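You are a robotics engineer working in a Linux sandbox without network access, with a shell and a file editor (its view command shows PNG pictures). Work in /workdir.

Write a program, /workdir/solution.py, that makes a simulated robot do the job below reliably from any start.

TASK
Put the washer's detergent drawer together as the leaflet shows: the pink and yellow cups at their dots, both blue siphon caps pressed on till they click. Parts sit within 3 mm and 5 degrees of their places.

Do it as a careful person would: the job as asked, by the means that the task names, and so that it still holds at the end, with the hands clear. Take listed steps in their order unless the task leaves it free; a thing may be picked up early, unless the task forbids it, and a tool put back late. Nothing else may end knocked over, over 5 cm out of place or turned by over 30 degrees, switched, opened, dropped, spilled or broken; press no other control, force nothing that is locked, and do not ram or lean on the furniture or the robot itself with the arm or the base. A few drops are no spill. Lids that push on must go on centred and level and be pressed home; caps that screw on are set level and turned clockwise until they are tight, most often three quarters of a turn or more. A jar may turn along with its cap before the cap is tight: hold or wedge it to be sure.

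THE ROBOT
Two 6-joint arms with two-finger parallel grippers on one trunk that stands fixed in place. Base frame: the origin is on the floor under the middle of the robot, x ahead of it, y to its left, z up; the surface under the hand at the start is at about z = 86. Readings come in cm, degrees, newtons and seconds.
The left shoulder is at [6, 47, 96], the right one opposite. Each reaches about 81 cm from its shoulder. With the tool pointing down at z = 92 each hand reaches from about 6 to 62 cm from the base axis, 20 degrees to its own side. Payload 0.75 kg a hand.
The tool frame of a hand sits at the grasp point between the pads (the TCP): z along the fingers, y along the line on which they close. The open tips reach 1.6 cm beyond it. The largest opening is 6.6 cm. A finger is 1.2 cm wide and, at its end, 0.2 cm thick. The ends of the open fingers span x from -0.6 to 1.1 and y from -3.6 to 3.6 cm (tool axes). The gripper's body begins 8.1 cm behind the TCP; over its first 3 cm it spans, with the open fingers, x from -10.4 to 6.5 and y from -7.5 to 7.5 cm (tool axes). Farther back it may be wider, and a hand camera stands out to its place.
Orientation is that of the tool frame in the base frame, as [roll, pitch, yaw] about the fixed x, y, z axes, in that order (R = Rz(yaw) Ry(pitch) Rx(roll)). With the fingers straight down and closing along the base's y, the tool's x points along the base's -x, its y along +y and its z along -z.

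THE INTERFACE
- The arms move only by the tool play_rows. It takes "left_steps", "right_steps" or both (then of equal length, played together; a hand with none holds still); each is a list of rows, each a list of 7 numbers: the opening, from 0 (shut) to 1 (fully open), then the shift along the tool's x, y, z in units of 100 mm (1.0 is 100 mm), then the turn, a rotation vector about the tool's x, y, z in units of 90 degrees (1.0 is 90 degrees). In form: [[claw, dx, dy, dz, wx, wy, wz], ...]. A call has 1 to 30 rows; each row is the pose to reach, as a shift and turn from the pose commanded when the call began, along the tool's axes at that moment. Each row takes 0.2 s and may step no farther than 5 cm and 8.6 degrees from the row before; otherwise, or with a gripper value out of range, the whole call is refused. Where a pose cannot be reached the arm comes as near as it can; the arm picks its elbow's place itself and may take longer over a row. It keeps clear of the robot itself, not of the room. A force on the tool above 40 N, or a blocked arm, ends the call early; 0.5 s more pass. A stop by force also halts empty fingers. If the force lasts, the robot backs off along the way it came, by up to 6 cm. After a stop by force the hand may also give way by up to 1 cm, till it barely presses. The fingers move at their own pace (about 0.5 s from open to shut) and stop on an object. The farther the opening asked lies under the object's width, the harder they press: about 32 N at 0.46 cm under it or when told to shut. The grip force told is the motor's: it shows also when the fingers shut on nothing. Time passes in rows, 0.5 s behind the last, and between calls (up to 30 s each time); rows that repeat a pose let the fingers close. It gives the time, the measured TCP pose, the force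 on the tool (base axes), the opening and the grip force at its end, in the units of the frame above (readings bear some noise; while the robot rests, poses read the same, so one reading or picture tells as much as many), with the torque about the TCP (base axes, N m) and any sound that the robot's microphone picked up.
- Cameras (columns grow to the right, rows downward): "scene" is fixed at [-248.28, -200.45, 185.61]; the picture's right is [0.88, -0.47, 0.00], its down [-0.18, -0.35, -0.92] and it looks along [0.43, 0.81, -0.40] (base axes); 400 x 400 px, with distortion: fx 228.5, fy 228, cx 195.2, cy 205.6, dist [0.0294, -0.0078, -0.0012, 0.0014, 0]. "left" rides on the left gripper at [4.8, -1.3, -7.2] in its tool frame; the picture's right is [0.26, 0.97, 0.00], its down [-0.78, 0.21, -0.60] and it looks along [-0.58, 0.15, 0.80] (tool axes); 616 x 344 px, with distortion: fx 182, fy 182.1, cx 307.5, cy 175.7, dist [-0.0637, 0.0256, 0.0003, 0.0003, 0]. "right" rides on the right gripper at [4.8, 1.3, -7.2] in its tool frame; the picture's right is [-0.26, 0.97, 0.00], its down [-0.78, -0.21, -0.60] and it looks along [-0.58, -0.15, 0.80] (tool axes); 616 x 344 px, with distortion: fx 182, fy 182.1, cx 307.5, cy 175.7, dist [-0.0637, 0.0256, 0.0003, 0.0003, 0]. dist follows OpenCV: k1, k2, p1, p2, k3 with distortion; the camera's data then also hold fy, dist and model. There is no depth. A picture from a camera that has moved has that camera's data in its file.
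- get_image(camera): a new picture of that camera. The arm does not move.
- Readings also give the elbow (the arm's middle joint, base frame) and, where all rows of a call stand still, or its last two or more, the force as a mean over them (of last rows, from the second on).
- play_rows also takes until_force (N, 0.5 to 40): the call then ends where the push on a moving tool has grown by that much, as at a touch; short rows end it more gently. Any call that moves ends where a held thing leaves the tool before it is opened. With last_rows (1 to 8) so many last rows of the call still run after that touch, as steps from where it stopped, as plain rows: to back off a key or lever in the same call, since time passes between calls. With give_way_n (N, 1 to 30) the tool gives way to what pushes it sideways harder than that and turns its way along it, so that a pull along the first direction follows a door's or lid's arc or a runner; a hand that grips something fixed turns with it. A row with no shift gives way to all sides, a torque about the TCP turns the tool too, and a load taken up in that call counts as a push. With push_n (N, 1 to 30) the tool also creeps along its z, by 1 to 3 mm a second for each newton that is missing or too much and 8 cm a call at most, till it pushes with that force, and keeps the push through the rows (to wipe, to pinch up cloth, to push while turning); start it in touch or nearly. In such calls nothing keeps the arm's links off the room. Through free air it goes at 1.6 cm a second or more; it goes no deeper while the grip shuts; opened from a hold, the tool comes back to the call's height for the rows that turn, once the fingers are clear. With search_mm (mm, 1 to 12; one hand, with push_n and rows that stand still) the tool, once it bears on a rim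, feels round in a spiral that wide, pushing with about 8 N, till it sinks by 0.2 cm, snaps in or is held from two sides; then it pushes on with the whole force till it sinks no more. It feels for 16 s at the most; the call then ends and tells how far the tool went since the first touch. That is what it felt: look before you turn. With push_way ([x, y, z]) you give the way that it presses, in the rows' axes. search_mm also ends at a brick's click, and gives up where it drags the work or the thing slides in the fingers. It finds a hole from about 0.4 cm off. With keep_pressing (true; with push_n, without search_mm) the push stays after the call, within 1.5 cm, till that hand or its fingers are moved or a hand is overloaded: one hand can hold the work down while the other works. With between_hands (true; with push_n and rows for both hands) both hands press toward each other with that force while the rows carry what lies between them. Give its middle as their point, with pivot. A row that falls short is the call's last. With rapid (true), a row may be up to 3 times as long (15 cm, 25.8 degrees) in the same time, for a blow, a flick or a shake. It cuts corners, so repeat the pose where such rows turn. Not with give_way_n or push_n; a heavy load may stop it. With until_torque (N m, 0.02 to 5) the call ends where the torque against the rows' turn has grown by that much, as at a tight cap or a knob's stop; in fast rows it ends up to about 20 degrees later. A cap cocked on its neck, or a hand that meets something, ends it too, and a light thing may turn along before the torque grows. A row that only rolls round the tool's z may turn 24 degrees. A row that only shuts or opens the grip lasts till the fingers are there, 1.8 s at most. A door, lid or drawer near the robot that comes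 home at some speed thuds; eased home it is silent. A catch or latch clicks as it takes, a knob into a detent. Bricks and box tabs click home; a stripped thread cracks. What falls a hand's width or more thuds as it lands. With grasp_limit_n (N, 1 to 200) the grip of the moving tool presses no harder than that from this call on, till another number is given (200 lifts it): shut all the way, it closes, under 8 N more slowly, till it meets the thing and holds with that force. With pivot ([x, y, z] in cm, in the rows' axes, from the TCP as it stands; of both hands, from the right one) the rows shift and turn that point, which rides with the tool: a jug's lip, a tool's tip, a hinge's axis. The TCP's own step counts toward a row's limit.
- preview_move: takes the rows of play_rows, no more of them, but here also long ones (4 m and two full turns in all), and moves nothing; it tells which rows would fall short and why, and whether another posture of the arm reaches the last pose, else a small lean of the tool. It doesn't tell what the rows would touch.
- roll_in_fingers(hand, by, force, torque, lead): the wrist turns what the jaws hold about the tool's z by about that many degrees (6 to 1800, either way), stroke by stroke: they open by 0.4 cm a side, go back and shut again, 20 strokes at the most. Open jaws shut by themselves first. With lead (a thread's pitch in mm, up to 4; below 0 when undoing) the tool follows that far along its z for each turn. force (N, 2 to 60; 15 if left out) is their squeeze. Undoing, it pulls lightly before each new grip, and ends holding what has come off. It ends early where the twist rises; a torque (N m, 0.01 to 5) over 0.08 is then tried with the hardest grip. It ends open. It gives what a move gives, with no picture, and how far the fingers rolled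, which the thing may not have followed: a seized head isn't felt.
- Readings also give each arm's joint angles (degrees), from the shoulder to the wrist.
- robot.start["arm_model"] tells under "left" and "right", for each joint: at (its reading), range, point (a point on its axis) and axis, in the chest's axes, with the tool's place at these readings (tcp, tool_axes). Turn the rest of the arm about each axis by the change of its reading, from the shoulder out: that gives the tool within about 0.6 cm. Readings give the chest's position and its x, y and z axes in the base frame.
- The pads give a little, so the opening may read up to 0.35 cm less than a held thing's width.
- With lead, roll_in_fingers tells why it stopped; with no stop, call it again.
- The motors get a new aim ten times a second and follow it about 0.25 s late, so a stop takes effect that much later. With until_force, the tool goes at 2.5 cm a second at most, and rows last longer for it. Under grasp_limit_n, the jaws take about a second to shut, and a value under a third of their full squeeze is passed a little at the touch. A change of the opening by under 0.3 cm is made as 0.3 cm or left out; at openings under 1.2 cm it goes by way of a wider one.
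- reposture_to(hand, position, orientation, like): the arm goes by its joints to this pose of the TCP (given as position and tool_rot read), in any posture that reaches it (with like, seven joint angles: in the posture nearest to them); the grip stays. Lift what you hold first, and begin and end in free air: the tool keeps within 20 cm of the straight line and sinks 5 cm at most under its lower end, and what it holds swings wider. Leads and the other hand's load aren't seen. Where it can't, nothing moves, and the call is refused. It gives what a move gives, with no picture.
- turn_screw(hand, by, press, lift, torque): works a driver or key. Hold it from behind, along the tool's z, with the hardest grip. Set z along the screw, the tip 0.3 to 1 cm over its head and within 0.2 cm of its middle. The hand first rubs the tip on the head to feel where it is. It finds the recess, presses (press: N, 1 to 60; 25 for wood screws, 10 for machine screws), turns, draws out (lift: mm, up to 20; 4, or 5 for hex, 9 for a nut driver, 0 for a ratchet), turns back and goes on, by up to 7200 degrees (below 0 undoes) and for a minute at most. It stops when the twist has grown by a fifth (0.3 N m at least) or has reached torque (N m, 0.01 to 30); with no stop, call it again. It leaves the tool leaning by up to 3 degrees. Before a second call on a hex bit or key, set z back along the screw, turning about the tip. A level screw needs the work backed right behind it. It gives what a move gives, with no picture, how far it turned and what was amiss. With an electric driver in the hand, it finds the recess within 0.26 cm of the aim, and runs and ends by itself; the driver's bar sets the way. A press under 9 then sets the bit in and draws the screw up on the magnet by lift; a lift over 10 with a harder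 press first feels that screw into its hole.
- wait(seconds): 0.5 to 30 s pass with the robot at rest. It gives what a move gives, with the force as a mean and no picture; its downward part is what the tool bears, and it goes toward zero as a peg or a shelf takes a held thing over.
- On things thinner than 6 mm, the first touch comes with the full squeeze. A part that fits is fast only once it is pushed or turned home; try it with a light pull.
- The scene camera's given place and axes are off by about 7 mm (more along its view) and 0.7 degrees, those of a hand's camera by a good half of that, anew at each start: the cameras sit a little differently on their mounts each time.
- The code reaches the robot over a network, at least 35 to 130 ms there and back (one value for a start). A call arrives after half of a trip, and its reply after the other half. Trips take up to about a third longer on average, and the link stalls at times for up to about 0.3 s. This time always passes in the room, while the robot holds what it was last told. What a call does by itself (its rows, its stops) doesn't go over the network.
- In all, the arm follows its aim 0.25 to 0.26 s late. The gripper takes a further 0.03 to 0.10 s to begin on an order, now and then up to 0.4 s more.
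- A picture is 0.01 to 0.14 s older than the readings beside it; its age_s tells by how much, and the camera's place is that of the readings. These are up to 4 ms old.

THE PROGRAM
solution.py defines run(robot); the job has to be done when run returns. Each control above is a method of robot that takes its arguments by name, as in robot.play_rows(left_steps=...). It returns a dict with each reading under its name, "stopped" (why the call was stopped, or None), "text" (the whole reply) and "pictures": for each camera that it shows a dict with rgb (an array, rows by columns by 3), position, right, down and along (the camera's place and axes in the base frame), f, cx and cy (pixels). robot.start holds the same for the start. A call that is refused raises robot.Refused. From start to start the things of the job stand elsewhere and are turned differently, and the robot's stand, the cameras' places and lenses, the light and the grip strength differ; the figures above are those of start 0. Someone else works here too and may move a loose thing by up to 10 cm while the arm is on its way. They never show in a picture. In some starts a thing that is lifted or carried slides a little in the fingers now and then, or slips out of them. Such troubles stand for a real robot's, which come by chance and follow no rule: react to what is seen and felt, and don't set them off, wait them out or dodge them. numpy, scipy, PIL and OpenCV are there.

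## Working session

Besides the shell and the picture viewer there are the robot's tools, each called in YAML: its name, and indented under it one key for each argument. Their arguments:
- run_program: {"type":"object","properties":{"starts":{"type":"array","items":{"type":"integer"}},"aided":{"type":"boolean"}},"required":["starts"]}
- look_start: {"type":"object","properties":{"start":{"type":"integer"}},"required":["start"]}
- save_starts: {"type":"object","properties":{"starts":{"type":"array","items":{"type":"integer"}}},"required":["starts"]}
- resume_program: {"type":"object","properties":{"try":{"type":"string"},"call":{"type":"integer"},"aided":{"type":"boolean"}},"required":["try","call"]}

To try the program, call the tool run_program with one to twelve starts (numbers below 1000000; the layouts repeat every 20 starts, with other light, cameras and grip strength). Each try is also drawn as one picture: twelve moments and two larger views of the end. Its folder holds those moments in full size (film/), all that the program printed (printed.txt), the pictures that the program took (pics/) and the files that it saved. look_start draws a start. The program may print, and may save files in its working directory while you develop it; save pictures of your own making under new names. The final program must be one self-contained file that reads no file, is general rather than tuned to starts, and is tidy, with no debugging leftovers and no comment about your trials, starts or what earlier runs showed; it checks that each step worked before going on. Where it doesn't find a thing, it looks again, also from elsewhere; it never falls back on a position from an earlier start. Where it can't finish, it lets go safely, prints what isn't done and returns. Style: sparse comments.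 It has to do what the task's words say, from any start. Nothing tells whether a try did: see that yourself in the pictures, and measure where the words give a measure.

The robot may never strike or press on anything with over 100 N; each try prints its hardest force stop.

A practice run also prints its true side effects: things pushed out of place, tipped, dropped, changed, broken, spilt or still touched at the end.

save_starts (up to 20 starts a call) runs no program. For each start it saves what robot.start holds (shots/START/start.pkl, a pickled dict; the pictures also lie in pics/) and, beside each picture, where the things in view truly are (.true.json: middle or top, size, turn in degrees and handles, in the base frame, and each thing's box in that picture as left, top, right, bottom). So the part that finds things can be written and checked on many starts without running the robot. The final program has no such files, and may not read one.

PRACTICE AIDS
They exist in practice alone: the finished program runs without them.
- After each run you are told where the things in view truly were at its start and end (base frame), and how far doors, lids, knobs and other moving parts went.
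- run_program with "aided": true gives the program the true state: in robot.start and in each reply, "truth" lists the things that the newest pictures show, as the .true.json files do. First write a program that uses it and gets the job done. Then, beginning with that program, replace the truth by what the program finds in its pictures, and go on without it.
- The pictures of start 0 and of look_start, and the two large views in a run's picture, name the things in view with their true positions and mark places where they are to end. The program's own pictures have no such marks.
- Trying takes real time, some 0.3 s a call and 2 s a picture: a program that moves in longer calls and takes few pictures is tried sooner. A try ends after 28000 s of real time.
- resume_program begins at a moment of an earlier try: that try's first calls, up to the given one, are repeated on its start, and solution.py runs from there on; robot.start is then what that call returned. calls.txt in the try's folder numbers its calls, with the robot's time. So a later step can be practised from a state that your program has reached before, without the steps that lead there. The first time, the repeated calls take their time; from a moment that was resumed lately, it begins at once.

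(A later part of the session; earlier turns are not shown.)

```bash
cd /workdir && cat src/a_math.py src/b_kin.py src/e_hand.py src/f_parts.py
```

```text
from collections import namedtuple
from copy import copy
from functools import lru_cache
from itertools import islice

import numpy as np
import cv2
from scipy.linalg import block_diag
from scipy.spatial.transform import Rotation

X, Y, Z = np.eye(3)


def unit(v):
    v = np.asarray(v, float)
    return v / (np.linalg.norm(v, axis=-1, keepdims=True) + 1e-12)


def rot(axis, degrees):
    return cv2.Rodrigues(np.asarray(axis, float) * np.radians(degrees))[0]


def pose(R=np.eye(3), t=(0, 0, 0)):
    T = np.eye(4)
    T[:3, :3], T[:3, 3] = R, t
    return T


def shift(t):
    return pose(t=t)


def inv(T):
    return pose(T[:3, :3].T, -T[:3, :3].T @ T[:3, 3])


def apply(T, P):
    return np.asarray(P, float) @ T[:3, :3].T + T[:3, 3]


def exp6(d):
    """Pose from a shift (cm) and a rotation vector (degrees)."""
    return pose(rot(d[3:], 1.0), d[:3])


def log6(T):
    return np.r_[T[:3, 3], Rotation.from_matrix(T[:3, :3]).as_rotvec(degrees=True)]


def angle(a, b):
    return np.degrees(np.arccos(np.clip(unit(a) @ unit(b), -1, 1)))


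def heading(T):
    return np.degrees(np.arctan2(T[1, 0], T[0, 0]))


def between(A, B, f):
    d = log6(inv(A) @ B)
    return A @ exp6(d * f)


def spread(*sigmas):
    return np.diag(np.square(sigmas))


def spin(degrees):
    return pose(rot(Z, degrees))


def tipped(T):
    return angle(T[:3, 2], Z)


def first(items):
    return items[0]


class Chain:
    """Closed-form kinematics of one arm; six joint angles in degrees."""
    USED = [0, 1, 3, 4, 5, 6]

    def __init__(self, model, chest):
        points, at = np.array(model['point']), model['at']
        self.shoulder = points[1] + np.round(chest)
        self.sign = np.sign(model['axis'][0][2])
        self.limits = np.array(model['range'])[self.USED]
        upper = points[3] - points[1]
        self.upper = np.linalg.norm(upper)
        self.fore = np.linalg.norm(points[5] - points[3])
        self.hand = np.linalg.norm(model['tcp'] - points[5])
        out = rot(Z, self.sign * at[0])[:, 0]
        self.crook = np.degrees(np.arctan2(upper @ out, upper[2])) - at[1]

    def joints(self, q):
        """Elbow, wrist and tool pose."""
        base = rot(Z, self.sign * q[0])
        elbow = self.shoulder + self.upper * base @ rot(Y, q[1] + self.crook)[:, 2]
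        R = base @ rot(Y, q[1] + q[2])
        wrist = elbow + self.fore * R[:, 2]
        R = R @ rot(Z, self.sign * q[3]) @ rot(Y, q[4]) @ rot(Z, self.sign * q[5])
        return elbow, wrist, pose(R, wrist + self.hand * R[:, 2])

    def fk(self, q):
        return self.joints(q)[2]

    def solve(self, T):
        """Joint angles for an array of poses; NaN where they are out of reach."""
        x, y, z = np.moveaxis(T[..., :3, 3] - self.hand * T[..., :3, 2] - self.shoulder, -1, 0)
        c = (x * x + y * y + z * z - self.upper ** 2 - self.fore ** 2) / (2 * self.upper * self.fore)
        bend = np.arccos(np.where(np.abs(c) > 1, np.nan, c))
        yaw, lean = np.arctan2(y, x), np.arctan2(np.hypot(x, y), z) - np.arctan2(self.fore * np.sin(bend), self.upper + self.fore * c)
        cy, sy, cp, sp = [f(v)[..., None] for v in (yaw, lean + bend) for f in (np.cos, np.sin)]
        ahead, aside = cy * T[..., 0, :3] + sy * T[..., 1, :3], cy * T[..., 1, :3] - sy * T[..., 0, :3]
        down, along = cp * ahead - sp * T[..., 2, :3], sp * ahead + cp * T[..., 2, :3]
        q = [yaw, lean, bend, np.arctan2(aside[..., 2], down[..., 2]), np.arccos(np.clip(along[..., 2], -1, 1)),
             np.arctan2(along[..., 1], -along[..., 0])]
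        return np.degrees(np.stack(q, -1)) * [self.sign, 1, 1, self.sign, 1, self.sign] + [0, -self.crook, self.crook, 0, 0, 0]

    def ik(self, T):
        q = self.solve(T)
        return None if np.isnan(q).any() else q

    def strain(self, q):
        """How awkward postures are; infinite where the arm cannot work in them."""
        bend, twist, pitch, roll = q[..., 2] - self.crook, np.abs(q[..., 3]), q[..., 4], np.abs(q[..., 5])
        fits = ((q > self.limits[:, 0] + 4) & (q < self.limits[:, 1] - 4)).all(-1) & (bend > 20) & (bend < 150) & (pitch > 12) & (twist < 100)
        excess = np.maximum([(55 - bend) / 20, twist / 70, (roll - 110) / 40, (35 - pitch) / 15], 0)
        return np.where(fits, np.square(excess).sum(0), np.inf)


PAD = np.array([0.35, 0, 0.95])
RELEASE, NARROW = 0.6, 0.9


class Fingers:
    """The two fingers at an opening, in the tool frame: their outline, and hulls round what they hide."""
    colour = 'dark'

    def __init__(self, width):
        P, along, out, self.hulls = [], [], [], []
        for side in (-1, 1):
            def at(*points):
                return (np.array(points) + [0, width / 2, 0]) * [1, side, 1]
            near, heel, tip, far, root = at([0.84, 0.26, 1.6], [1.81, 2.14, -3], [0.84, 0, 1.6], [-0.07, 0.01, 1.6], [-2.03, 0.53, -4])
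            for a, b, n, t0, t1, way in ((near, heel, 30, 0.04, 0.6, [1, side, 0.5]), (tip, far, 8, 0.2, 0.8, [0, -side, 1]),
                                         (far, root, 30, 0.04, 0.75, [-1, -side, 0])):
                P.append(a + np.linspace(t0, t1, n)[:, None] * (b - a))
                along.append(np.tile(unit(b - a), (n, 1)))
                out.append(np.tile(way, (n, 1)))
            self.hulls.append(np.vstack([near, tip, far, at([-2.9, 0.7, -6.5], [2.1, 2.7, -4.4], [2.1, 0.4, -4.2], [-2.9, 2.7, -6.5])]))
            self.hulls.append(at(*[[x, y, z] for y in (0.45, 2.8) for x, z in ((2.2, -4.1), (2.8, -4.7), (2.9, -5.5), (1.5, -7.5), (-3, -7))]))
        self.edges = np.vstack(P), np.vstack(along), np.vstack(out)

    def outline(self, eye):
        n = len(self.edges[0])
        return *self.edges, np.full(n, OUTLINE), np.arange(n)


BENCH = 86.0
FLOOR, RIM_HEIGHT = 0.33, 5.2
DOTS, CHANNEL = (-6.15, 0.85), 2.85


class Kind:
    """A sort of part: shape, turns that leave it the same, poses at rest, and grips (point, turn, width)."""

    def __init__(self, shape, turns=(0, 180), grips=(), tilts=range(-20, 46, 5), slack=1.8, force=18, lying=(), bulk=None,
                 twins=(), rolls=(0,)):
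        self.shape, self.grips, self.tilts, self.rolls, self.slack, self.force = shape, grips, tilts, rolls, slack, force
        self.twins = twins
        self.turns = [spin(t) for t in turns]
        self.bulk = shape.boxes if bulk is None else np.array(bulk, float)
        low, high = self.bulk[:, 0::2].min(0), self.bulk[:, 1::2].max(0)
        self.middle, self.radius = (low + high) / 2, np.linalg.norm(high - low) / 2
        grid = np.stack(np.meshgrid(*[np.linspace(a, b, int((b - a) / 1.3) + 2) for a, b in zip(low, high)]), -1).reshape(-1, 3)
        self.skin = grid[((grid == low) | (grid == high)).any(1)]
        self.core = np.vstack([np.stack(np.meshgrid(*[a + (b - a) * (np.arange(n) + 0.5) / n for a, b in box for n in [int((b - a) / 0.6) + 1]]),
                                        -1).reshape(-1, 3) for box in shape.boxes.reshape(-1, 3, 2)])
        self.rests = [self.resting(R) for R in (np.eye(3), *lying)]
        self.drops = self.rests[:1]

    def resting(self, R):
        return pose(R, [*-(R @ self.middle)[:2], BENCH - (self.skin @ R.T)[:, 2].min()])

    def laden(self, loads):
        """This kind with (kind, pose) pairs riding on it, which hide some of its edges."""
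        other = copy(self)
        other.shape = copy(self.shape)
        corners = [apply(T, box.reshape(3, 2).T) for kind, T in loads for box in kind.shape.boxes]
        other.shape.boxes = np.vstack([self.shape.boxes, *[np.sort(c, 0).T.ravel() for c in corners]])
        return other

    def nearest(self, T, other):
        """The turn that brings T closest to the other pose."""
        return max(self.turns, key=lambda turn: np.trace(inv(other) @ T @ turn))

    def settled(self, T):
        """The pose of rest nearest to T."""
        D, rest = min(((T @ turn @ inv(rest), rest) for rest in self.rests for turn in self.turns), key=lambda pair: tipped(pair[0]))
        R = spin(heading(D)) @ rest
        return shift((apply(T, self.middle) - apply(R, self.middle)) * [1, 1, 0]) @ R


def cup(colour):
    shape = Shape(colour, tray(-2.3, 2.3, 2.8, 3.4, 0.31, 0.3), [(0, 0, 0.37, 2.3, 2.65)], bevel=0.08, corner=0.3, step=0.2)
    return Kind(shape, grips=[([0, 0, 2.75], 90, 4.6), ([0, 0, 2.75], 0, 5.6)], tilts=range(-10, 31, 5), slack=2, force=14, twins=[spin(90)])


def plate(colour, width):
    shape = Shape(colour, [slab(0.4, width, 0, 4.5), slab(1.4, 2.8, 4.5, 5.9)], bevel=[0.03, 0.1], step=0.2)
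    kind = Kind(shape, grips=[([0, 0, 5.4], 90, 1.4), ([0, 0, 5.5], 0, 2.8)])
    kind.rests[0], kind.drops = shift([0, 0, BENCH + 0.5]), []
    return kind


SHELL = Kind(Shape('pale', tray(-10.55, 11.45, 6, RIM_HEIGHT, 0.3, FLOOR) + [
    [-10.55, 11.45, -0.3, 0, 0, RIM_HEIGHT], [4.95, 5.25, 0, 6, 0, RIM_HEIGHT], [-11.45, -11.15, -4.5, 4.5, 0, 4.9],
    [-11.15, -10.55, -3.5, 3.5, 0, 5]], dots=[(x, CHANNEL, FLOOR + 0.02, 1.5) for x in DOTS], bevel=0.04), turns=[0],
    grips=[(p, t + flip, 0.3) for flip in (0, 180) for p, t in (([-5.5, -5.85, 4.4], 0), ([2.5, -5.85, 4.4], 0), ([7, -5.85, 4.4], 0),
           ([7, 5.85, 4.4], 0), ([11.3, -3, 4.4], 90), ([-10.4, -4.8, 4.4], 90))], tilts=range(-10, 41, 10), slack=2.2, force=25,
    twins=[shift(0.9 * X) @ spin(180)])
CUPS = {colour: cup(colour) for colour in ('pink', 'yellow')}
CAP = Kind(Shape('blue', posts=[(0, 0, 0.98, 0, 3.7)], step=0.15, creases=False), turns=range(0, 360, 15),
           grips=[([0, 0, 2.9], 0, 1.9)], tilts=[*range(-20, 31, 10), -60, -55, 55, 60, 65, 70, 90, -90], lying=[rot(Y, -90)], force=14,
           bulk=[slab(1.9, 1.9, 0, 3.7)])
CAP.drops = [CAP.resting(rot(Y, 15))]
COVER = Kind(Shape('pale', [slab(15.7, 6.2, 0.7, 1), slab(1.4, 3.6, 1, 2.4)], holes=[(x, 0, 1, 1.62, 1) for x in (-3.5, 3.5)],
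                   bevel=[0.04, 0.1]), grips=[([0, 0, 1.95], 90, 1.4), ([0, 0, 1.95], 0, 3.6)], force=22, rolls=(0, -10, 10, -20, 20, -30, 30),
             tilts=range(-20, 51, 5), bulk=[slab(15.7, 6.2, 0, 1), slab(1.4, 3.6, 0, 2.4)])
GATE, STRAINER = plate('green', 5.3), plate('pale', 5.6)
PANEL = Kind(Shape('pale', [[-1.17, 0.25, -7, 7, 0, 7], [0.25, 1.15, -5.28, 5.28, 5.2, 5.45], [0.25, 1.15, 3.55, 5.28, 0, 5.2],
                            [0.25, 1.15, -5.28, -3.55, 0, 5.2], [-1.21, -1.17, -4, 4, 0.7, 2.8]], bevel=[0.22, 0.02, 0.02, 0.02, 0]),
             turns=[0], grips=[([-0.45, 0, 6.4], t, 1.4) for t in (90, 270)], force=28,
             twins=[shift(-0.9 * X) @ spin(180)])
BLOCK = Kind(Shape('brown', [slab(8, 6.6, 0, 1.7)]), twins=[spin(90)])
LEAFLET = Kind(Shape('pale', [[0, 0.2, -21, 21, 0, 30]], step=1), turns=[0],
               bulk=[[-0.4, 0.8, -21.3, 21.3, -0.5, 30.3], [0, 17, -21.3, 21.3, 0, 10.3], [0, 17, -10, 10, 10, 25]])
LEAFLET.rests = [pose(rot(Y, 30), [-14.6, 0, BENCH + 0.5])]
KINDS = {**CUPS, 'cap 1': CAP, 'cap 2': CAP, 'gate': GATE, 'block': BLOCK, 'strainer': STRAINER, 'leaflet': LEAFLET, 'shell': SHELL,
         'panel': PANEL, 'cover': COVER}
SEATS = {'pink': shift([DOTS[0], CHANNEL, FLOOR]), 'yellow': shift([DOTS[1], CHANNEL, FLOOR]),
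         'cap 1': shift([DOTS[0], CHANNEL, 1.25]), 'cap 2': shift([DOTS[1], CHANNEL, 1.25]), 'cover': shift([-2.65, CHANNEL, 4.5]),
         'gate': shift([-1.5, -3, FLOOR]), 'strainer': shift([9.15, CHANNEL, FLOOR]), 'panel': shift([-11.75, 0, 0])}
Entry = namedtuple('Entry', 'travel lean nod aside stops')
ENTRIES = {**{cup: Entry(4.87, 7, 0, 0.22, (1.5,)) for cup in CUPS.values()}, CAP: Entry(1.73, 0, 0, 0, (0.9,)), COVER: Entry(0.7, 4.5, 1.4, 0.22, ()),
           GATE: Entry(4.87, 7, 0, 0.22, (2,)), STRAINER: Entry(4.87, 7, 0, 0.22, (2,)), PANEL: Entry(5, 5.5, 0, -0.22, (2,))}
```

```bash
cd /workdir && cat src/g_belief.py src/h_arm.py
```

```text
class Belief:
    """One Kalman filter over the arms' errors and the poses of all things."""
    NOISE = spread(0.02, 0.02, 0.02, 0.15, 0.15, 0.15)

    def __init__(self):
        self.x, self.P = np.zeros(0), np.zeros((0, 0))

    def slot(self, cov):
        self.x, self.P = np.r_[self.x, np.zeros(len(cov))], block_diag(self.P, cov)
        return np.arange(len(self.x) - len(cov), len(self.x))

    def fade(self, slot, keep, cov):
        self.x[slot] *= keep
        self.P[slot] *= keep
        self.P[:, slot] *= keep
        self.P[np.ix_(slot, slot)] += cov

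    def slope(self, model, slots):
        T, J = model(), np.zeros((6, len(self.x)))
        for k in np.unique(slots):
            self.x[k] += 1e-3
            J[:, k] = log6(inv(T) @ model()) / 1e-3
            self.x[k] -= 1e-3
        return T, J

    def expect(self, model, slots):
        T, J = self.slope(model, slots)
        return T, J @ self.P @ J.T + self.NOISE

    def absorb(self, model, slots, T, H, pull):
        before = self.x.copy()
        for _ in range(2):
            now, J = self.slope(model, slots)
            gain = self.P @ J.T @ np.linalg.inv(np.eye(6) + H @ (J @ self.P @ J.T + self.NOISE))
            self.x = before + gain @ (pull - H @ (log6(inv(T) @ now) - J @ (self.x - before)))
        self.P = self.P - gain @ H @ J @ self.P
        self.P = (self.P + self.P.T) / 2


class Thing:
    """A part whose pose is held relative to its carrier: the bench (None), a hand or another thing."""

    def __init__(self, name, kind, belief):
        self.name, self.kind, self.belief = name, kind, belief
        self.slot = belief.slot(np.eye(6))
        self.base = self.carrier = self.last = None
        self.score = 0

    def found(self):
        return self.base is not None and (not isinstance(self.carrier, Thing) or self.carrier.found())

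    def forget(self):
        self.last = np.r_[self.middle()[:2], BENCH + 2]
        self.base, self.carrier, self.score = None, None, 0

    def local(self):
        return self.base @ exp6(self.belief.x[self.slot])

    def pose(self):
        return self.carrier.pose() @ self.local() if self.carrier else self.local()

    def middle(self):
        return apply(self.pose(), self.kind.middle)

    def slots(self):
        return np.r_[self.slot, self.carrier.slots()] if self.carrier else self.slot

    def put(self, local, carrier, *sigmas):
        self.base, self.carrier = local, carrier
        self.doubt(*sigmas, keep=0)

    def rest(self, T, far, turned, firm=True):
        self.put(self.kind.settled(T), None, far, far, *((0.03, 0.15, 0.15) if firm else (0.6, 2, 2)), turned)

    def scatter(self, *sigmas):
        """Covariance of the pose from deviations along the carrier's axes, turning about the pads or its own middle."""
        R, t = self.base[:3, :3], self.base[:3, 3]
        lever = t - PAD if isinstance(self.carrier, Arm) else -R @ self.kind.middle
        A = block_diag(R.T, R.T)
        A[:3, 3:] = R.T @ np.radians(np.cross(np.eye(3), lever).T)
        return A @ spread(*sigmas) @ A.T

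    def jolt(self):
        """How far the thing may have moved unnoticed."""
        if isinstance(self.carrier, Arm):
            return 0.3, 0.03, 0.3, 1, 7, 1
        return (0.15, 0.15, 0.3, 3, 3, 2) if self.carrier else (0.6, 0.6, 0, 0, 0, 4)

    def doubt(self, *sigmas, keep=1):
        self.belief.fade(self.slot, keep, self.scatter(*sigmas))


class Arm:
    """One arm: where it truly is, and moves that allow for the sag and friction of its joints."""
    PLAY = np.array([0.12, 0.2, 0.25, 0.5, 0.3, 0.3])

    def __init__(self, robot, side, belief):
        start = robot.start
        self.robot, self.side, self.belief = robot, side, belief
        self.chain = Chain(start['arm_model'][side], start['chest position'])
        self.offsets = belief.slot(spread(*[1.6] * 6))
        self.play = belief.slot(spread(*self.PLAY))
        self.mount = belief.slot(spread(0.3, 0.3, 0.5, 0.3, 0.3, 0.3))
        self.read(start)
        self.lens = inv(self.reading) @ self.camera_of(start['pictures'][side])
        self.opening, self.lag, self.travelled = min(self.width, 6.6), np.zeros((2, 6)), 0
        self.command, self.grasp, self.clicks = None, None, 0
        self.calibrate(View(start['pictures'][side]))

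    def calibrate(self, view):
        """Find how the camera sits on its mount from the outline of the fingers."""
        def model():
            return inv(self.eye())
        found = fit(view, Fingers(self.width), *self.belief.expect(model, self.mount))
        if found and found[3] > 0.3:
            self.belief.absorb(model, self.mount, *found[:3])

    @staticmethod
    def camera_of(picture):
        u, _, v = np.linalg.svd(np.array([picture['right'], picture['down'], picture['along']]).T)
        return pose(u @ v, picture['position'])

    def read(self, reply):
        self.reply, self.width = reply, reply[self.side + '_width']
        turn = Rotation.from_euler('xyz', reply[self.side + '_tool_rot'], degrees=True)
        self.reading = pose(turn.as_matrix(), reply[self.side + '_position'])
        self.q = np.array(reply[self.side + '_joint angles'])[Chain.USED]
        self.refine()

    def refine(self):
        exact = self.chain.ik(self.reading)
        if exact is not None and np.abs(exact - self.q).max() < 8:
            self.q = exact

    def bias(self):
        return self.belief.x[self.offsets] + self.belief.x[self.play]

    def angles(self):
        return self.q + self.bias()

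    def pose(self):
        return self.chain.fk(self.angles())

    def slots(self):
        return np.r_[self.offsets, self.play]

    def eye(self):
        return self.lens @ exp6(self.belief.x[self.mount])

    def camera(self):
        return self.pose() @ self.eye()

    def softness(self, q):
        """Sag and friction of each joint in degrees."""
        elbow, wrist, _ = self.chain.joints(q)
        inner, outer = [np.hypot(*(p - self.chain.shoulder)[:2]) for p in (elbow, wrist)]
        return np.array([0, 0.0235 * outer, 0.02 * (outer - inner), 0, 0, 0]), np.array([0.25, 0.0135 * outer, 0.35, 0.16, 0.18, 0.25])

    def anchor(self):
        """Give the arm an absolute order, so that its commanded pose is known again."""
        for rise in (0.3, 1.5, 4):
            T = shift(rise * Z) @ self.reading
            q = self.chain.ik(T)
            try:
                if q is not None:
                    self.read(self.robot.reposture_to(
                        hand=self.side, position=T[:3, 3].tolist(), like=self.reply[self.side + '_joint angles'],
                        orientation=Rotation.from_matrix(T[:3, :3]).as_euler('xyz', degrees=True).tolist()))
                    self.command = q
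                    return
            except self.robot.Refused:
                pass
        self.command = self.q - self.softness(self.q)[0]

    def send(self, commands, **options):
        origin = inv(self.chain.fk(self.command))
        rows = [[self.opening / 6.6, *(log6(origin @ self.chain.fk(q)) / [10, 10, 10, 90, 90, 90]).tolist()] for q in commands]
        before = self.q
        self.read(self.robot.play_rows(**{self.side + '_steps': rows}, **options))
        self.clicks += 'snap' in str(self.reply.get('heard'))
        self.travelled += np.abs(self.q - before).sum()
        self.command = commands[-1]
        if self.reply['stopped']:
            self.command = None
        return not self.reply['stopped']

    def follow(self, path, stride=3.2, hold=0, free=True, **options):
        """Go through the true joint angles in path, by at most stride (cm) a row."""
        if self.command is None:
            self.anchor()
        here, commands = self.q, []
        sag, friction = self.softness(here)
        way = np.clip((self.command - here + sag + self.lag.mean(0)) / np.maximum(friction - (self.lag[1] - self.lag[0]) / 2, 0.05), -1, 1)
        for goal in np.array(path) - self.bias():
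            probes = [self.chain.fk(here + (goal - here) * f) for f in np.linspace(0, 1, 7)]
            steps = np.array([log6(inv(a) @ b) for a, b in zip(probes, probes[1:])])
            rows = 6 * max(np.linalg.norm(steps[:, :3], axis=1).max() / stride, np.linalg.norm(steps[:, 3:], axis=1).max() / min(5.5, 4 * stride))
            rows = max(1, int(np.ceil(rows)))
            for k in range(1, rows + 1):
                q = here + (goal - here) * k / rows
                sag, friction = self.softness(q)
                way = np.clip(way + (goal - here) / rows / 0.06, -1, 1)
                commands.append(q - sag + friction * way - (self.lag[0] * (1 - way) + self.lag[1] * (1 + way)) / 2)
            here, last = goal, goal - here
        commands += commands[-1:] * hold
        for k in range(0, len(commands), 24):
            if not self.send(commands[k:k + 24], **options):
                return False
        miss = self.q - here
        note('J', self.side, stride, free, np.r_[miss, way, last, self.lag.ravel(), here].round(3).tolist())
        if free:
            side = (way > 0).astype(int), np.arange(6)
            self.lag[side] += (0.3 if stride > 1 else 0.6) * np.clip(miss, -0.5, 0.5) * (np.abs(way) == 1)
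        if np.abs(miss).max() > 4:
            self.command = None
        return True

    def line(self, *poses, stride=1.0, hold=1, **options):
        """Move the tool in straight lines through true poses."""
        path, here = [], self.pose()
        for T in poses:
            d = log6(inv(here) @ T)
            n = max(1, int(np.ceil(max(np.linalg.norm(d[:3]) / stride, np.linalg.norm(d[3:]) / 4) * 1.1)))
            path += [self.chain.ik(between(here, T, k / n)) for k in range(1, n + 1)]
            here = T
        if any(q is None for q in path):
            raise Trouble('a pose is out of reach')
        return self.follow(path, stride, hold, **options)

    def fingers(self, opening, **options):
        if self.command is None:
            self.anchor()
        self.opening = min(opening, 6.6)
        return self.send([self.command] * 2, **options)

    def open(self):
        """Have an empty hand open on its next move."""
        if not self.grasp:
            self.opening = 6.6

    def empty(self):
        return self.width < self.grasp.width - min(0.6, 0.7 * self.grasp.width)

    def span(self):
        return self.grasp.width if self.grasp else self.opening

    def picture(self):
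        picture = self.robot.get_image(camera=self.side)['pictures'][self.side]
        self.reading = self.camera_of(picture) @ inv(self.lens)
        self.refine()
        keep = np.exp(-0.01 - self.travelled / 60)
        self.belief.fade(self.play, keep, (1 - keep ** 2) * spread(*self.PLAY))
        self.travelled = 0
        view = View(picture)
        view.cover([apply(inv(self.eye()), hull) for hull in Fingers(self.width).hulls])
        return view


class Trouble(Exception):
    """A step went wrong; the hand may still hold its part."""


class Lost(Trouble):
    """A part is not where it was thought to be."""
```

```bash
cd /workdir && cat src/i_plan.py src/j_find.py src/k_world.py
```

```text
@lru_cache(None)
def hand_points(opening):
    """Points on the fingers and the gripper's body in the tool frame, and the room each needs."""
    fingers = [[x, side * (opening / 2 + y), 1.6 - t] for t in (0, 0.5, 1, 1.5, 2, 2.7, 3.4, 4.2, 5, 6, 7, 8, 9) for side in (-1, 1)
               for x in (-0.07 - 0.35 * t, 0.39, 0.84 + 0.21 * t + 0.8 * (t > 5.5)) for y in (0, min(0.26 + 0.41 * t, 2.8))]
    body = [[x, y, z] for x0, x1, half, z0, z1 in ((-2.6, 2.4, 7.6, -10.1, -7.6), (-10.8, -3, 3, -13.7, -9.7), (3, 6.6, 2, -9.2, -7.1))
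            for x in np.linspace(x0, x1, int((x1 - x0) / 1.5) + 2) for y in np.linspace(-half, half, int(half / 0.75) + 2) for z in (z0, z1)]
    return np.array(fingers + body), np.r_[[0.05] * len(fingers), [0.6] * len(body)]


class Scene:
    """Obstacles: (kind, pose) pairs, the bench, and the clutter behind the line x = back."""

    def __init__(self, items, back):
        self.items, self.back = items, back
        self.solids = [(inv(T), apply(T, kind.middle), kind.radius, kind.bulk) for kind, T in items]

    def plus(self, *items):
        return Scene(self.items + list(items), self.back)

    def gaps(self, P, cap=3.0):
        x, z = P[:, 0] - self.back, P[:, 2] - BENCH
        gap = np.minimum(cap, np.minimum(np.maximum(11 - x, z - 20), np.maximum(2 - x, z - 4.5)))
        for to_local, middle, radius, boxes in self.solids:
            near = np.linalg.norm(P - middle, axis=1) < radius + cap
            if near.any():
                gap[near] = np.minimum(gap[near], gap_to(apply(to_local, P[near]), boxes))
        return gap

    def room(self, chain, q, opening, load=None):
        """Clearance of the fingers and their load, and of the rest of the arm, beyond what they need."""
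        elbow, wrist, T = chain.joints(q)
        points, need = hand_points(round(opening, 1))
        if load is not None:
            points, need = np.vstack([points, load]), np.r_[need, np.zeros(len(load))]
        P = apply(T, points)
        gap = np.minimum(self.gaps(P), P[:, 2] - BENCH - 0.1) - need
        links = np.vstack([wrist + np.linspace(0, 8, 4)[:, None] * T[:3, 2], np.linspace(wrist, elbow, 14)])
        return gap[need < 0.5].min(), min(gap[need > 0.5].min(), self.gaps(links, 7.0).min() - 4.0)


def raised(chain, T, rise):
    """Joint angles for a pose lifted by rise, drawn in toward the shoulder as far as that takes."""
    inward = unit((chain.shoulder - T[:3, 3]) * [1, 1, 0])
    for back in np.arange(0, 30, 1.5):
        q = chain.ik(shift(rise * Z + back * inward) @ T)
        if q is not None and q[2] - chain.crook > 16 and q[4] < chain.limits[4, 1] - 2:
            return q
    return None


def route(arm, goal, scene, load):
    """The shortest of some paths in joint angles that keeps clear of the scene."""
    chain, start = arm.chain, arm.angles()
    ends = [chain.fk(q) for q in (start, goal)]
    near = [min(scene.room(chain, q, arm.span(), load)) - 0.25 for q in (start, goal)]

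    def samples(path):
        return np.vstack([np.linspace(a, b, int(np.abs((b - a) / [2, 2, 2, 4, 4, 8]).max()) + 2) for a, b in zip([start, *path], path)])

    def shortfall(path):
        worst = 0
        for q in samples(path):
            at = chain.fk(q)[:3, 3]
            need = min(2.0, *[gap + 0.2 * np.linalg.norm(at - T[:3, 3]) for gap, T in zip(near, ends)])
            worst = max(worst, need - min(scene.room(chain, q, arm.span(), load)))
            if worst > best[0]:
                break
        return worst

    paths, low = [[goal]], min(T[2, 3] for T in ends)
    for height in low + np.array([2.5, 5, 8, 12, 17, 23, 29]):
        a, b = [raised(chain, T, max(0, height - T[2, 3])) for T in ends]
        if a is not None and b is not None:
            between_ends = (a + b) / 2
            paths += [[a, goal], [b, goal], [a, b, goal]] + [[a, between_ends + [0, -lean, lean, 0, 0, 0], b, goal] for lean in (10, 25)]
    best = 3, None
    for path in sorted(paths, key=lambda path: np.abs(np.diff([start, *path], axis=0) / [2, 2, 2, 4, 4, 8]).max(1).sum()):
        worst = shortfall(path)
        if worst < best[0] - 0.05:
            best = worst, path
        if worst <= 0:
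            break
    if best[0] > 1.5:
        raise Trouble('no free way for the arm')
    return best[1]


def aimed(yaw, tilt, point):
    return pose(rot(Z, yaw) @ rot(Y, 180 - tilt), point)


def vantages(arm, point, distance, scene, way=None):
    """Postures, easiest first, from which the camera sees a point clear of the fingers; if given, looking along way."""
    ray = unit([-0.22, 0, 1])
    T = np.array([aimed(yaw, tilt, point) for yaw in range(0, 360, 15) for tilt in range(-30, 46, 15)]) @ shift(-arm.lens[:3, 3] - distance * ray)
    wanted, leeway = (unit([0.3, 0, -1]), 25) if way is None else (unit(way), 12)
    q = arm.chain.solve(T)
    cost = arm.chain.strain(q) + (np.degrees(np.arccos(np.clip(T[:, :3, :3] @ ray @ wanted, -1, 1))) / leeway) ** 2
    return ((cost[k], q[k]) for k in np.argsort(cost) if cost[k] < np.inf and min(scene.room(arm.chain, q[k], 6.6)) > 1.5)


class Grasp:
    """Where the tool is in a part's frame, leaning by tilt about the line on which the fingers close."""

    def __init__(self, point, turn, width, tilt):
        R = rot(Z, turn) @ rot(Y, 180 - tilt)
        self.tool, self.point, self.width, self.tilt = pose(R, point - R @ PAD), point, width, tilt

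    def rolled(self, roll):
        """The tool leaning across the fingers as well; the part swings into line as it is lifted."""
        axis = unit(np.cross(self.tool[:3, 1], Z))
        lift = 0.5 * (self.width + 1) * abs(np.sin(np.radians(roll)))
        return shift(self.point + lift * Z) @ pose(rot(axis, roll)) @ shift(-self.point) @ self.tool


@lru_cache(None)
def grasps(kind):
    return [Grasp(np.array(point, float), turn, width, tilt) for point, turn, width in kind.grips for tilt in kind.tilts]


@lru_cache(64)
def variants(kind, options, rolls):
    """For each grasp in every turn and roll: the level tool pose, the rolled one, and what the roll costs."""
    level = np.array([[turn @ g.tool for turn in kind.turns for _ in rolls] for g in options])
    tools = np.array([[turn @ (g.rolled(roll) if roll else g.tool) for turn in kind.turns for roll in rolls] for g in options])
    return level, tools, np.tile(np.abs(rolls) / 4, len(kind.turns))


class Holds:
    """The ways in which arms can hold a part at a pose and lift it by rise; cost is by arm, grasp and variant."""

    def __init__(self, arms, kind, T, rise, picking, scene=None, options=None):
        self.grasps = options or grasps(kind)
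        level, tools, extra = variants(kind, tuple(self.grasps), kind.rolls if picking else (0,))
        self.arms, self.tools, self.slack = arms, T @ tools, NARROW if picking else RELEASE
        self.scene = scene.plus((kind, T)) if scene and picking else scene
        self.low, self.high = [np.array([arm.chain.solve(shift(h * Z) @ self.tools) for arm in arms]) for h in (0, rise)]
        slope, lean = np.abs((T @ level)[..., 2, 1]), np.degrees(np.arccos(np.clip(-self.tools[..., 2, 2], -1, 1)))
        self.cost = np.array([arm.chain.strain(a) + arm.chain.strain(b) for arm, a, b in zip(arms, self.low, self.high)]) / 2
        self.cost += np.where((slope < 0.25) & (lean < 58), (lean / 35) ** 2 + 60 * slope ** 2 + extra, np.inf)
        self.bound, self.checked = self.cost.min(2), {}

    def check(self, a, g):
        """Raise the bound for an arm and grasp to the cost of its best variant that keeps clear; gives that tool pose."""
        if (a, g) not in self.checked:
            best, chain, opening = (np.inf, None), self.arms[a].chain, self.grasps[g].width + self.slack
            for v in np.argsort(self.cost[a, g]):
                if self.cost[a, g, v] >= best[0]:
                    break
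                fingers, body = self.scene.room(chain, self.low[a, g, v], opening)
                cost = self.cost[a, g, v] + 2 * max(0, 1.2 - body) + 2 * max(0, 0.3 - fingers)
                if min(fingers, body) > 0 and cost < best[0] and min(self.scene.room(chain, self.high[a, g, v], opening)) > 0:
                    best = cost, self.tools[g, v]
            self.bound[a, g], self.checked[a, g] = best
        return self.checked[a, g]


class Held:
    """The one hold of a part that is in a hand already."""

    def __init__(self, arms, kind):
        self.arms, self.grasps, self.scene, self.checked = arms, grasps(kind), None, {}
        self.bound = np.array([[0 if arm.grasp is grasp else np.inf for grasp in self.grasps] for arm in arms])


Way = namedtuple('Way', 'cost arm grasp tools', defaults=[None] * 3)


def best_way(*ends, extra=0):
    """The cheapest arm and grasp that serve all the given holds; those without a scene are not checked for room."""
    while True:
        total = sum(end.bound for end in ends) + extra
        a, g = np.unravel_index(total.argmin(), total.shape)
        if total[a, g] == np.inf:
            return Way(np.inf)
        unchecked = [end for end in ends if end.scene and (a, g) not in end.checked]
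        if not unchecked:
            return Way(total[a, g], ends[0].arms[a], ends[0].grasps[g], [end.checked.get((a, g)) for end in ends])
        unchecked[0].check(a, g)


def agreement(kind, found, screens):
    """How well a fit explains the picture, from 0 to 1: edges met in the worst direction, times the colour's fill."""
    T, _, _, share, seen = found
    view = seen.view
    power = seen.weight[:, None] * seen.J[:, :3] ** 2
    slack = 0.03 * power.sum()
    worst = ((seen.met @ power + slack * share) / (power.sum(0) + slack)).min()
    C = apply(T, kind.core)
    uv = view.project(C)[None]
    shown = view.open_at(uv)[0]
    for S, boxes in screens:
        shown[shown] &= ~hidden(apply(inv(S), C[shown]), inv(S)[:3, 3], boxes)
    fill = view.pick(view.tone[kind.shape.colour], uv)[0][shown].mean() if shown.any() else 0.5
    return (share + worst) / 2 * (0.4 + 0.6 * ramp(fill, 0.1, 0.7))


def edge_maps(view, tone):
    """Edge strength in eight directions, where the given colour is near."""
    scale = 1 / (8 * (view.smooth.mean(2, keepdims=True) + 25))
    gx, gy = [cv2.Sobel(view.smooth, cv2.CV_32F, *order) * scale for order in ((1, 0), (0, 1))]
    near, maps = 0.15 + 0.85 * cv2.dilate(tone, np.ones((3, 3))), []
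    gx, gy = [2 * g - g.mean(2, keepdims=True) * 1.42 for g in (gx, gy)]
    whole = (gx ** 2 + gy ** 2).sum(2)
    for a in np.arange(8) * np.pi / 8:
        power = ((np.cos(a) * gx + np.sin(a) * gy) ** 2).sum(2)
        maps.append((power / (whole + 1e-9)) ** 5 * power / (power + 0.03 ** 2) * near)
    return np.array(maps, np.float32)


def candidates(view, camera, kind, area, screens, count=8):
    """Poses on the bench, within area, where the picture could show the kind, best first."""
    to_camera, unexplained = inv(camera), view.free.copy()
    for S, boxes in screens:
        for box in boxes.reshape(-1, 3, 2):
            corners = apply(S, np.stack(np.meshgrid(*box), -1).reshape(-1, 3))
            if corners[:, 2].min() > 1:
                cv2.fillConvexPoly(unexplained, cv2.convexHull(view.project(corners).round().astype(np.int32)), 0)
    tone = view.tone[kind.shape.colour] * unexplained
    maps, step, found = edge_maps(view, tone), np.clip(kind.radius / 7, 0.35, 1.8), []
    wide = lru_cache(None)(lambda r: np.array([cv2.GaussianBlur(cv2.dilate(m, np.ones((2 * r + 1,) * 2)), (0, 0), 0.6 * r) for m in maps]))
    cells = np.mgrid[area[0]:area[1]:step, area[2]:area[3]:step, 0:1].reshape(3, -1).T
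    for rest in kind.rests:
        C = apply(to_camera, cells + apply(rest, kind.middle))
        uv = view.project(C).round().astype(int)
        inside = (C[:, 2] > 3) & (uv >= 0).all(1) & (uv < view.size).all(1)
        spots = cells[inside][cv2.dilate(tone, np.ones((5, 5)))[uv[inside, 1], uv[inside, 0]] > 0.5]
        upright = tipped(rest) < 1
        period = 360 / len(kind.turns) if upright else 360
        tiles = np.floor(spots[:, :2] / max(8, kind.radius * 1.3)) @ [1000, 1]
        for tile in np.unique(tiles):
            group = spots[tiles == tile]
            middle = group.mean(0)
            distance = np.linalg.norm(camera[:3, 3] - middle - BENCH * Z)
            field = wide(int(np.clip(0.5 * step * view.focal[0] / distance + 0.5, 1, 6)))
            for yaw in np.arange(0, period, min(20, np.degrees(step / kind.radius))):
                T = shift(middle) @ spin(yaw) @ rest
                P, along, _, sort, _ = kind.shape.outline(apply(inv(T), camera[:3, 3]))
                take = np.flatnonzero(sort != CREASE)
                take = take[np.linspace(0, len(take) - 1, 70).astype(int)]
                C = apply(to_camera @ T, P[take])
                tangent = view.project(apply(to_camera @ T, P[take] + 0.05 * along[take])) - view.project(C)
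                way = np.round(np.arctan2(tangent[:, 0], -tangent[:, 1]) * 8 / np.pi).astype(int) % 8
                u, v = np.moveaxis(view.project(C + ((group - middle) @ camera[:3, :3])[:, None]).round().astype(int), 2, 0)
                shown = (u >= 0) & (u < view.size[0]) & (v >= 0) & (v < view.size[1])
                u, v = u * shown, v * shown
                weight = shown * unexplained[v, u] * np.linalg.norm(tangent, axis=1)
                score = (field[way, v, u] * weight).sum(1) / (0.75 * weight.sum(1) + 0.25 * np.linalg.norm(tangent, axis=1).sum())
                found += [(score[k], shift(group[k] - middle) @ T) for k in np.argsort(-score)[:2]]
    chosen = []
    for _, T in sorted(found, key=lambda item: -item[0]):
        if len(chosen) < count and all(apart(kind, T, other) > 2.5 * step for other in chosen):
            chosen.append(T)
    return chosen


def apart(kind, A, B):
    """How far two poses of a kind differ at its corners, at most."""
    corners = kind.skin[[0, -1]]
    return min(np.linalg.norm(apply(A @ turn, corners) - apply(B, corners), axis=1).max() for turn in kind.turns)


def rate(view, kind, T, cov, screens):
    """Fit a kind near T: (agreement, share of its outline in view, the fit)."""
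    found = fit(view, kind.shape, T, cov, screens)
    if not found:
        return 0, 0, None
    return agreement(kind, found, screens), found[4].count / len(kind.shape.outline(inv(found[0])[:3, 3])[0]), found


def detect(view, camera, doubt, kind, poses, screens):
    """Of poses on the bench, and the look-alikes of the best, the one that fits best: (score, pose)."""
    step = np.clip(kind.radius / 7, 0.5, 1.5)

    def tried(T):
        R = block_diag(T[:3, :3], T[:3, :3])
        cov = R.T @ spread(step, step, 0.2 + 0.15 * doubt, doubt, doubt, np.degrees(step / kind.radius)) @ R
        score, shown, found = rate(view, kind, inv(camera) @ T, cov, screens)
        return (score * min(1, 0.45 + shown), camera @ found[0]) if found else (0, T)

    best = max(map(tried, poses), key=lambda item: item[0], default=(0, None))
    if best[0] > 0.2:
        best = max([best, *[tried(best[1] @ twin) for twin in kind.twins]], key=lambda item: item[0])
    return best


class World:
    """What is known of the arms and the things, kept up to date from pictures."""
    WORK, SHEET = (18, 68, -28, 48), (25, 65, -62, -24)

    def __init__(self, robot):
        self.belief = Belief()
        self.arms = tuple(Arm(robot, side, self.belief) for side in ('left', 'right'))
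        self.things = {name: Thing(name, kind, self.belief) for name, kind in KINDS.items()}
        self.shell = self.things['shell']

    def known(self, *but):
        return [t for t in self.things.values() if t.found() and t not in but]

    def screens(self, arm, thing, *but, near=False):
        to_camera = inv(arm.camera())
        others = [(to_camera @ t.pose(), t.kind) for t in self.known(thing, *but)]
        if near:
            def cone(T, kind):
                middle = apply(T, kind.middle)
                return middle, np.degrees(np.arcsin(min(1, (kind.radius + 1) / np.linalg.norm(middle))))
            axis, half = cone(to_camera @ thing.pose(), thing.kind)
            others = [other for other in others if angle(axis, cone(*other)[0]) < half + cone(*other)[1]]
        return [(T, kind.shape.boxes) for T, kind in others]

    @staticmethod
    def relation(arm, thing):
        return lambda: inv(arm.camera()) @ thing.pose(), np.r_[arm.slots(), arm.mount, thing.slots()]

    def track(self, arm, view, thing, jolt=None):
        """Update a thing from a view. Gives the agreement, or None if too little of it shows. It may have moved by jolt."""
        relation, screens = self.relation(arm, thing), self.screens(arm, thing, near=True)
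        T, cov = self.belief.expect(*relation)
        if Sighting(view, thing.kind.shape, T, screens).count < max(15, 0.15 * len(thing.kind.shape.outline(inv(T)[:3, 3])[0])):
            return None
        score, _, found = rate(view, thing.kind, T, cov, screens)
        for sigmas in () if jolt is None else (jolt, 2.5 * jolt):
            other, _, moved = rate(view, thing.kind, T, cov + thing.scatter(*sigmas), screens)
            if other > max(score + 0.07, FAIR if sigmas is jolt else GOOD):
                thing.doubt(*sigmas)
                score, found = other, moved
            if score > GOOD:
                break
        if score > FAIR:
            self.belief.absorb(*relation, *found[:3])
        return score

    def search(self, arm, view, thing, area, beat):
        """Look for a thing anywhere in an area of the bench, and move it there if it scores over beat."""
        riders = [t for t in self.things.values() if t.carrier is thing]
        kind, camera, screens = thing.kind, arm.camera(), self.screens(arm, thing, *riders)
        if riders:
            kind = kind.laden([(t.kind, t.local()) for t in riders])
        gate, block = self.things['gate'], self.things['block']
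        slots = [shift([x, 0, 0.5]) for x in (-2.3, 2.3)]
        if kind is BLOCK:
            poses = [gate.pose() @ inv(slot) for slot in slots if gate.found() and not gate.carrier]
        elif kind is STRAINER:
            poses = [block.pose() @ slot for slot in slots if block.found()]
            poses = [T for T in poses if not gate.found() or np.linalg.norm((T - gate.pose())[:3, 3]) > 2]
        else:
            poses = candidates(view, camera, kind, area, screens)
        if thing.found():
            poses.append(thing.pose())
        if kind is GATE:
            screens = self.screens(arm, thing, block) + [(inv(camera), np.array([[0, 99, -99, 99, 0, BENCH + 1.7]]))]
        doubt = np.sqrt(np.trace(self.belief.expect(arm.camera, np.r_[arm.slots(), arm.mount])[1][3:5, 3:5]))
        score, T = detect(view, camera, np.clip(doubt, 0.5, 3), kind, poses, screens)
        if score <= beat:
            return 0
        thing.rest(T, 2, 10, score > SURE)
        relation = self.relation(arm, thing)
        found = fit(view, kind.shape, inv(camera) @ T, spread(0.1, 0.1, 0.1, 0.5, 0.5, 0.5), screens)
        if found:
            self.belief.absorb(*relation, *found[:3])
        thing.score = score
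        return score

    def scan(self, arm, wanted=None):
        """One picture: follow what is known, and search for what is unknown or in doubt."""
        view = arm.picture()
        for thing in sorted(self.known(), key=lambda t: -t.score):
            score = self.track(arm, view, thing)
            if score is not None and score < FAIR:
                thing.score = min(thing.score - 0.05, SURE - 0.05)
        for thing in wanted or self.things.values():
            if thing.carrier is None and thing.score < SURE:
                self.search(arm, view, thing, self.SHEET if thing.kind is LEAFLET else self.WORK, max(GOOD, thing.score + 0.02))
        return view


FAIR, GOOD, SURE = 0.3, 0.38, 0.5
```

```bash
cd /workdir && cat src/l_crew.py src/m_plan.py
```

```text
class Crew(World):
    """Moves the arms about the bench and takes the pictures that find the things."""
    LOOKOUTS = ((1, 0, 8, 26, -12, 31), (1, -5, 22, 22, -30, 32), (1, 10, 15, 35, -8, 27),
                (0, 0, 8, 26, 16, 31), (0, 0, 15, 36, 14, 26), (0, -10, 5, 28, 6, 22))

    def __init__(self, robot):
        super().__init__(robot)
        self.field, self.busy = (20, 60, -20, 40), None

    def scene(self, *but):
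        return Scene([(t.kind, t.pose()) for t in self.known(*but) if not isinstance(t.carrier, Arm)], self.field[1])

    def held(self, arm):
        return next((t for t in self.known() if t.carrier is arm), None)

    @staticmethod
    def home(arm):
        inward = -25 * np.sign(arm.chain.shoulder[1])
        return arm.chain.ik(aimed(inward, 0, [*(arm.chain.shoulder + 22 * rot(Z, inward)[:, 0])[:2], BENCH + 32]))

    def travel(self, arm, goal):
        """Take an arm to joint angles, the other one out of the way first."""
        if self.busy not in (None, arm):
            self.park()
        self.busy = arm
        for _ in range(3):
            load = self.held(arm)
            if arm.follow(route(arm, goal, self.scene(), load and apply(load.local(), load.kind.skin)), hold=1):
                return
            if load and arm.empty():
                raise Lost(f'the {load.name} slipped out')
        raise Trouble('the arm is blocked')

    def park(self):
        if self.busy:
            self.travel(self.busy, self.home(self.busy))
        self.busy = None

    def rise(self):
        """Lift both hands above everything on the bench, with nothing known of it yet."""
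        for arm in self.arms:
            T = arm.pose()
            outward = unit((T[:3, 3] - arm.chain.shoulder) * [1, 1, 0])
            leaning = pose(rot(np.cross(outward, Z), 20) @ T[:3, :3], T[:3, 3])
            arm.follow([raised(arm.chain, leaning, BENCH + 31 - T[2, 3])])
        for arm in self.arms:
            arm.follow([self.home(arm)])

    def overview(self, side, yaw, tilt, x, y, height):
        arm = self.arms[side]
        arm.open()
        q = raised(arm.chain, aimed(yaw, tilt, [x, y, BENCH + height]), 0)
        if q is not None and min(self.scene().room(arm.chain, q, 6.6)) > 1.5:
            self.travel(arm, q)
            self.scan(arm)

    def survey(self):
        self.rise()
        for place in self.LOOKOUTS:
            self.overview(*place)
        P = np.vstack([apply(t.pose(), t.kind.skin) for t in self.known() if t.kind is not LEAFLET])
        self.field = P[:, 0].min(), P[:, 0].max(), P[:, 1].min(), P[:, 1].max() + 5

    def look(self, arm, *things):
        """One picture to update some things; gives how well each agreed."""
        self.view = arm.picture()
        return [self.track(arm, self.view, t, np.array(t.jolt())) for t in things]

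    def expect(self, arm, *things):
        for thing, score in zip(things, self.look(arm, *things)):
            if score is not None and score < FAIR:
                thing.forget()
                raise Lost(f'the {thing.name} is not where it was')

    def inspect(self, point, distance, way=None, arms=None):
        """Point a camera at a spot; gives its arm, or None if none gets there."""
        scene = self.scene()
        options = [(cost + (arm is not self.busy), arm, q) for arm in arms or self.arms
                   for cost, q in islice(vantages(arm, point, distance, scene, way), 1)]
        if options:
            _, arm, q = min(options, key=first)
            arm.open()
            self.travel(arm, q)
            return arm

    def locate(self, thing):
        """Find a thing: from round its last place, then from all over the bench."""
        def views():
            for distance, way in ((22, None), (18, [0.3, 0.5, -1]), (18, [0.3, -0.5, -1])) * (thing.last is not None):
                arm = self.inspect(thing.last, distance, way)
                yield arm and self.scan(arm, [thing])
            yield from (self.overview(*place) for place in self.LOOKOUTS[::-1])

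        for count, _ in enumerate(views()):
            note('LOCATE', thing.name, count, float(thing.score))
            if thing.score > (SURE if count < 2 else GOOD):
                return
        raise Trouble(f'the {thing.name} cannot be found')


class Planner:
    """Chooses the next pick and place: a part to its seat, or else a move that makes that easier."""
    EASY, HARD, DETOUR = 6.5, 20, 10

    def __init__(self, arms, loose, seated, seats, field, held=None):
        """loose holds poses on the bench by name; seated and the open seats are in the shell's frame."""
        self.arms, self.loose, self.seated, self.seats, self.field = arms, loose, seated, seats, field
        self.rng, self.memo, self.held = np.random.default_rng(), {}, held

    def scene(self, state, *but):
        poses = dict(state)
        if 'shell' not in but:
            poses.update({n: state['shell'] @ T for n, T in self.seated.items()})
        return Scene([(KINDS[n], T) for n, T in poses.items() if n not in but and T is not self.loose.get(self.held)], self.field[1])

    def holds(self, name, T, rise, picking, state, but=()):
        """Holds of a thing at T; checked for room among state, if that is given."""
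        if name == self.held and T is self.loose[name]:
            return Held(self.arms, KINDS[name])
        key = name, T.tobytes(), picking, but
        if state is self.loose and key in self.memo:
            return self.memo[key]
        scene = state and self.scene(state, name, *but)
        if state and name == 'shell':
            scene = scene.plus(*[(KINDS[n], T @ seat) for n, seat in self.seated.items()])
        found = Holds(self.arms, KINDS[name], T, rise, picking, scene)
        if self.held and name == 'shell':
            found.bound[[bool(arm.grasp) for arm in self.arms]] = np.inf
        if state is self.loose:
            self.memo[key] = found
        return found

    def seating(self, name, state, check, mover=None):
        """The way from a part's place to its seat. Unless check is set, room is only checked where mover does not matter."""
        T, seat = state[name], state['shell'] @ self.seats[name]
        if check:
            return best_way(self.holds(name, T, 3, True, state), self.holds(name, seat, 6, False, state))
        return best_way(self.holds(name, T, 3, True, None if mover == name else self.loose, (mover,)),
                        self.holds(name, seat, 6, False, None if mover == 'shell' else self.loose, (mover,)))

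    def handling(self, name, state, check):
        """What it costs to pick a part up in a way that lets it be stood upright."""
        useless = np.array([np.inf if abs(g.tilt) > 80 else 0 for g in grasps(KINDS[name])])
        return best_way(self.holds(name, state[name], 3, True, state if check else None), extra=useless).cost

    def later(self, name, state):
        others = [n for n in self.seats if n != name and n in state and (KINDS[n] is not CAP or tipped(state[n]) < 30)]
        return sum(min(self.DETOUR, self.seating(n, state, False, 'shell').cost) for n in others)

    def spots(self, name, rests, count):
        """Free poses on the bench; for the shell, those to which it can slide."""
        kind, here, scene = KINDS[name], self.loose[name], self.scene(self.loose, name)
        x0, x1, y0, y1 = self.field
        sliding = kind is SHELL
        close = min(1.0, scene.gaps(apply(here, kind.skin)).min() - 0.1) if sliding else 0
        for _ in range(25 * count * bool(rests)):
            T = shift([self.rng.uniform(x0, x1), self.rng.uniform(y0, y1), 0]) @ spin(self.rng.uniform(0, 360)) @ rests[self.rng.integers(len(rests))]
            P = apply(T, kind.skin)
            if P[:, 0].min() < x0 - 3 * sliding or P[:, 0].max() > x1 or sliding and angle(T[:3, 0], here[:3, 0]) > 140:
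                continue
            if scene.gaps(P).min() > (1.5 if sliding else 2.5) and (not sliding or all(
                    scene.gaps(apply(between(here, T, f), kind.skin)).min() > close for f in np.linspace(0.1, 0.9, 9))):
                yield T
                count -= 1
                if not count:
                    return

    def detour(self, mover, rests, after, fee):
        """The best spot for mover, by the cost of taking it there and of what comes after: (total, mover, way, spot)."""
        here, kind = self.loose[mover], KINDS[mover]
        pick = self.holds(mover, here, 3, True, self.loose)

        def total(T, check):
            way = best_way(pick, self.holds(mover, T, 3, False, self.loose if check else None))
            if way.cost == np.inf:
                return np.inf,
            far = np.linalg.norm((T - here)[:3, 3]) / 40
            return fee + 0.6 * way.cost + far + after({**self.loose, mover: kind.settled(T)}, check), mover, way, T

        best = np.inf,
        if best_way(pick).cost < np.inf:
            for bound, T in sorted(((total(T, False)[0], T) for T in self.spots(mover, rests, 300)), key=first)[:60]:
                if bound < best[0] - 0.3:
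                    best = min(best, total(T, True), key=first)
        return best

    def choose(self, name):
        """The name of the thing to move next, the way, and its spot on the bench (None for the seat)."""
        kind, loose = KINDS[name], self.loose
        if self.held not in (None, name):
            return self.best([self.detour(self.held, KINDS[self.held].drops, lambda state, check: 0, 0)], self.held)
        way = self.seating(name, loose, True)
        options = [(way.cost, name, way, None)]
        if way.cost > self.EASY:
            options.append(self.detour(name, kind.drops, lambda state, check: self.seating(name, state, check, name).cost, 5))
            options.append(self.detour('shell', SHELL.drops, lambda state, check: self.seating(name, state, check, 'shell').cost +
                                       self.later(name, state), 3 - self.later(name, loose)))
        if min(options, key=first)[0] > self.HARD and not self.held:
            now = self.handling(name, loose, True)
            for other in (n for n in loose if n in ('shell', *self.seats) and np.linalg.norm((loose[n] - loose[name])[:3, 3]) < 25):
                option = self.detour(other, KINDS[other].rests[1:] or KINDS[other].drops, lambda state, check: self.handling(name, state, check), 0)
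                if option[0] < now - 1:
                    options.append((option[0] + self.HARD - 4, *option[1:]))
        return self.best(options, name)

    @staticmethod
    def best(options, name):
        best = min(options, key=first)
        if best[0] == np.inf:
            raise Trouble(f'no way to handle the {name}')
        return best[1:]
```

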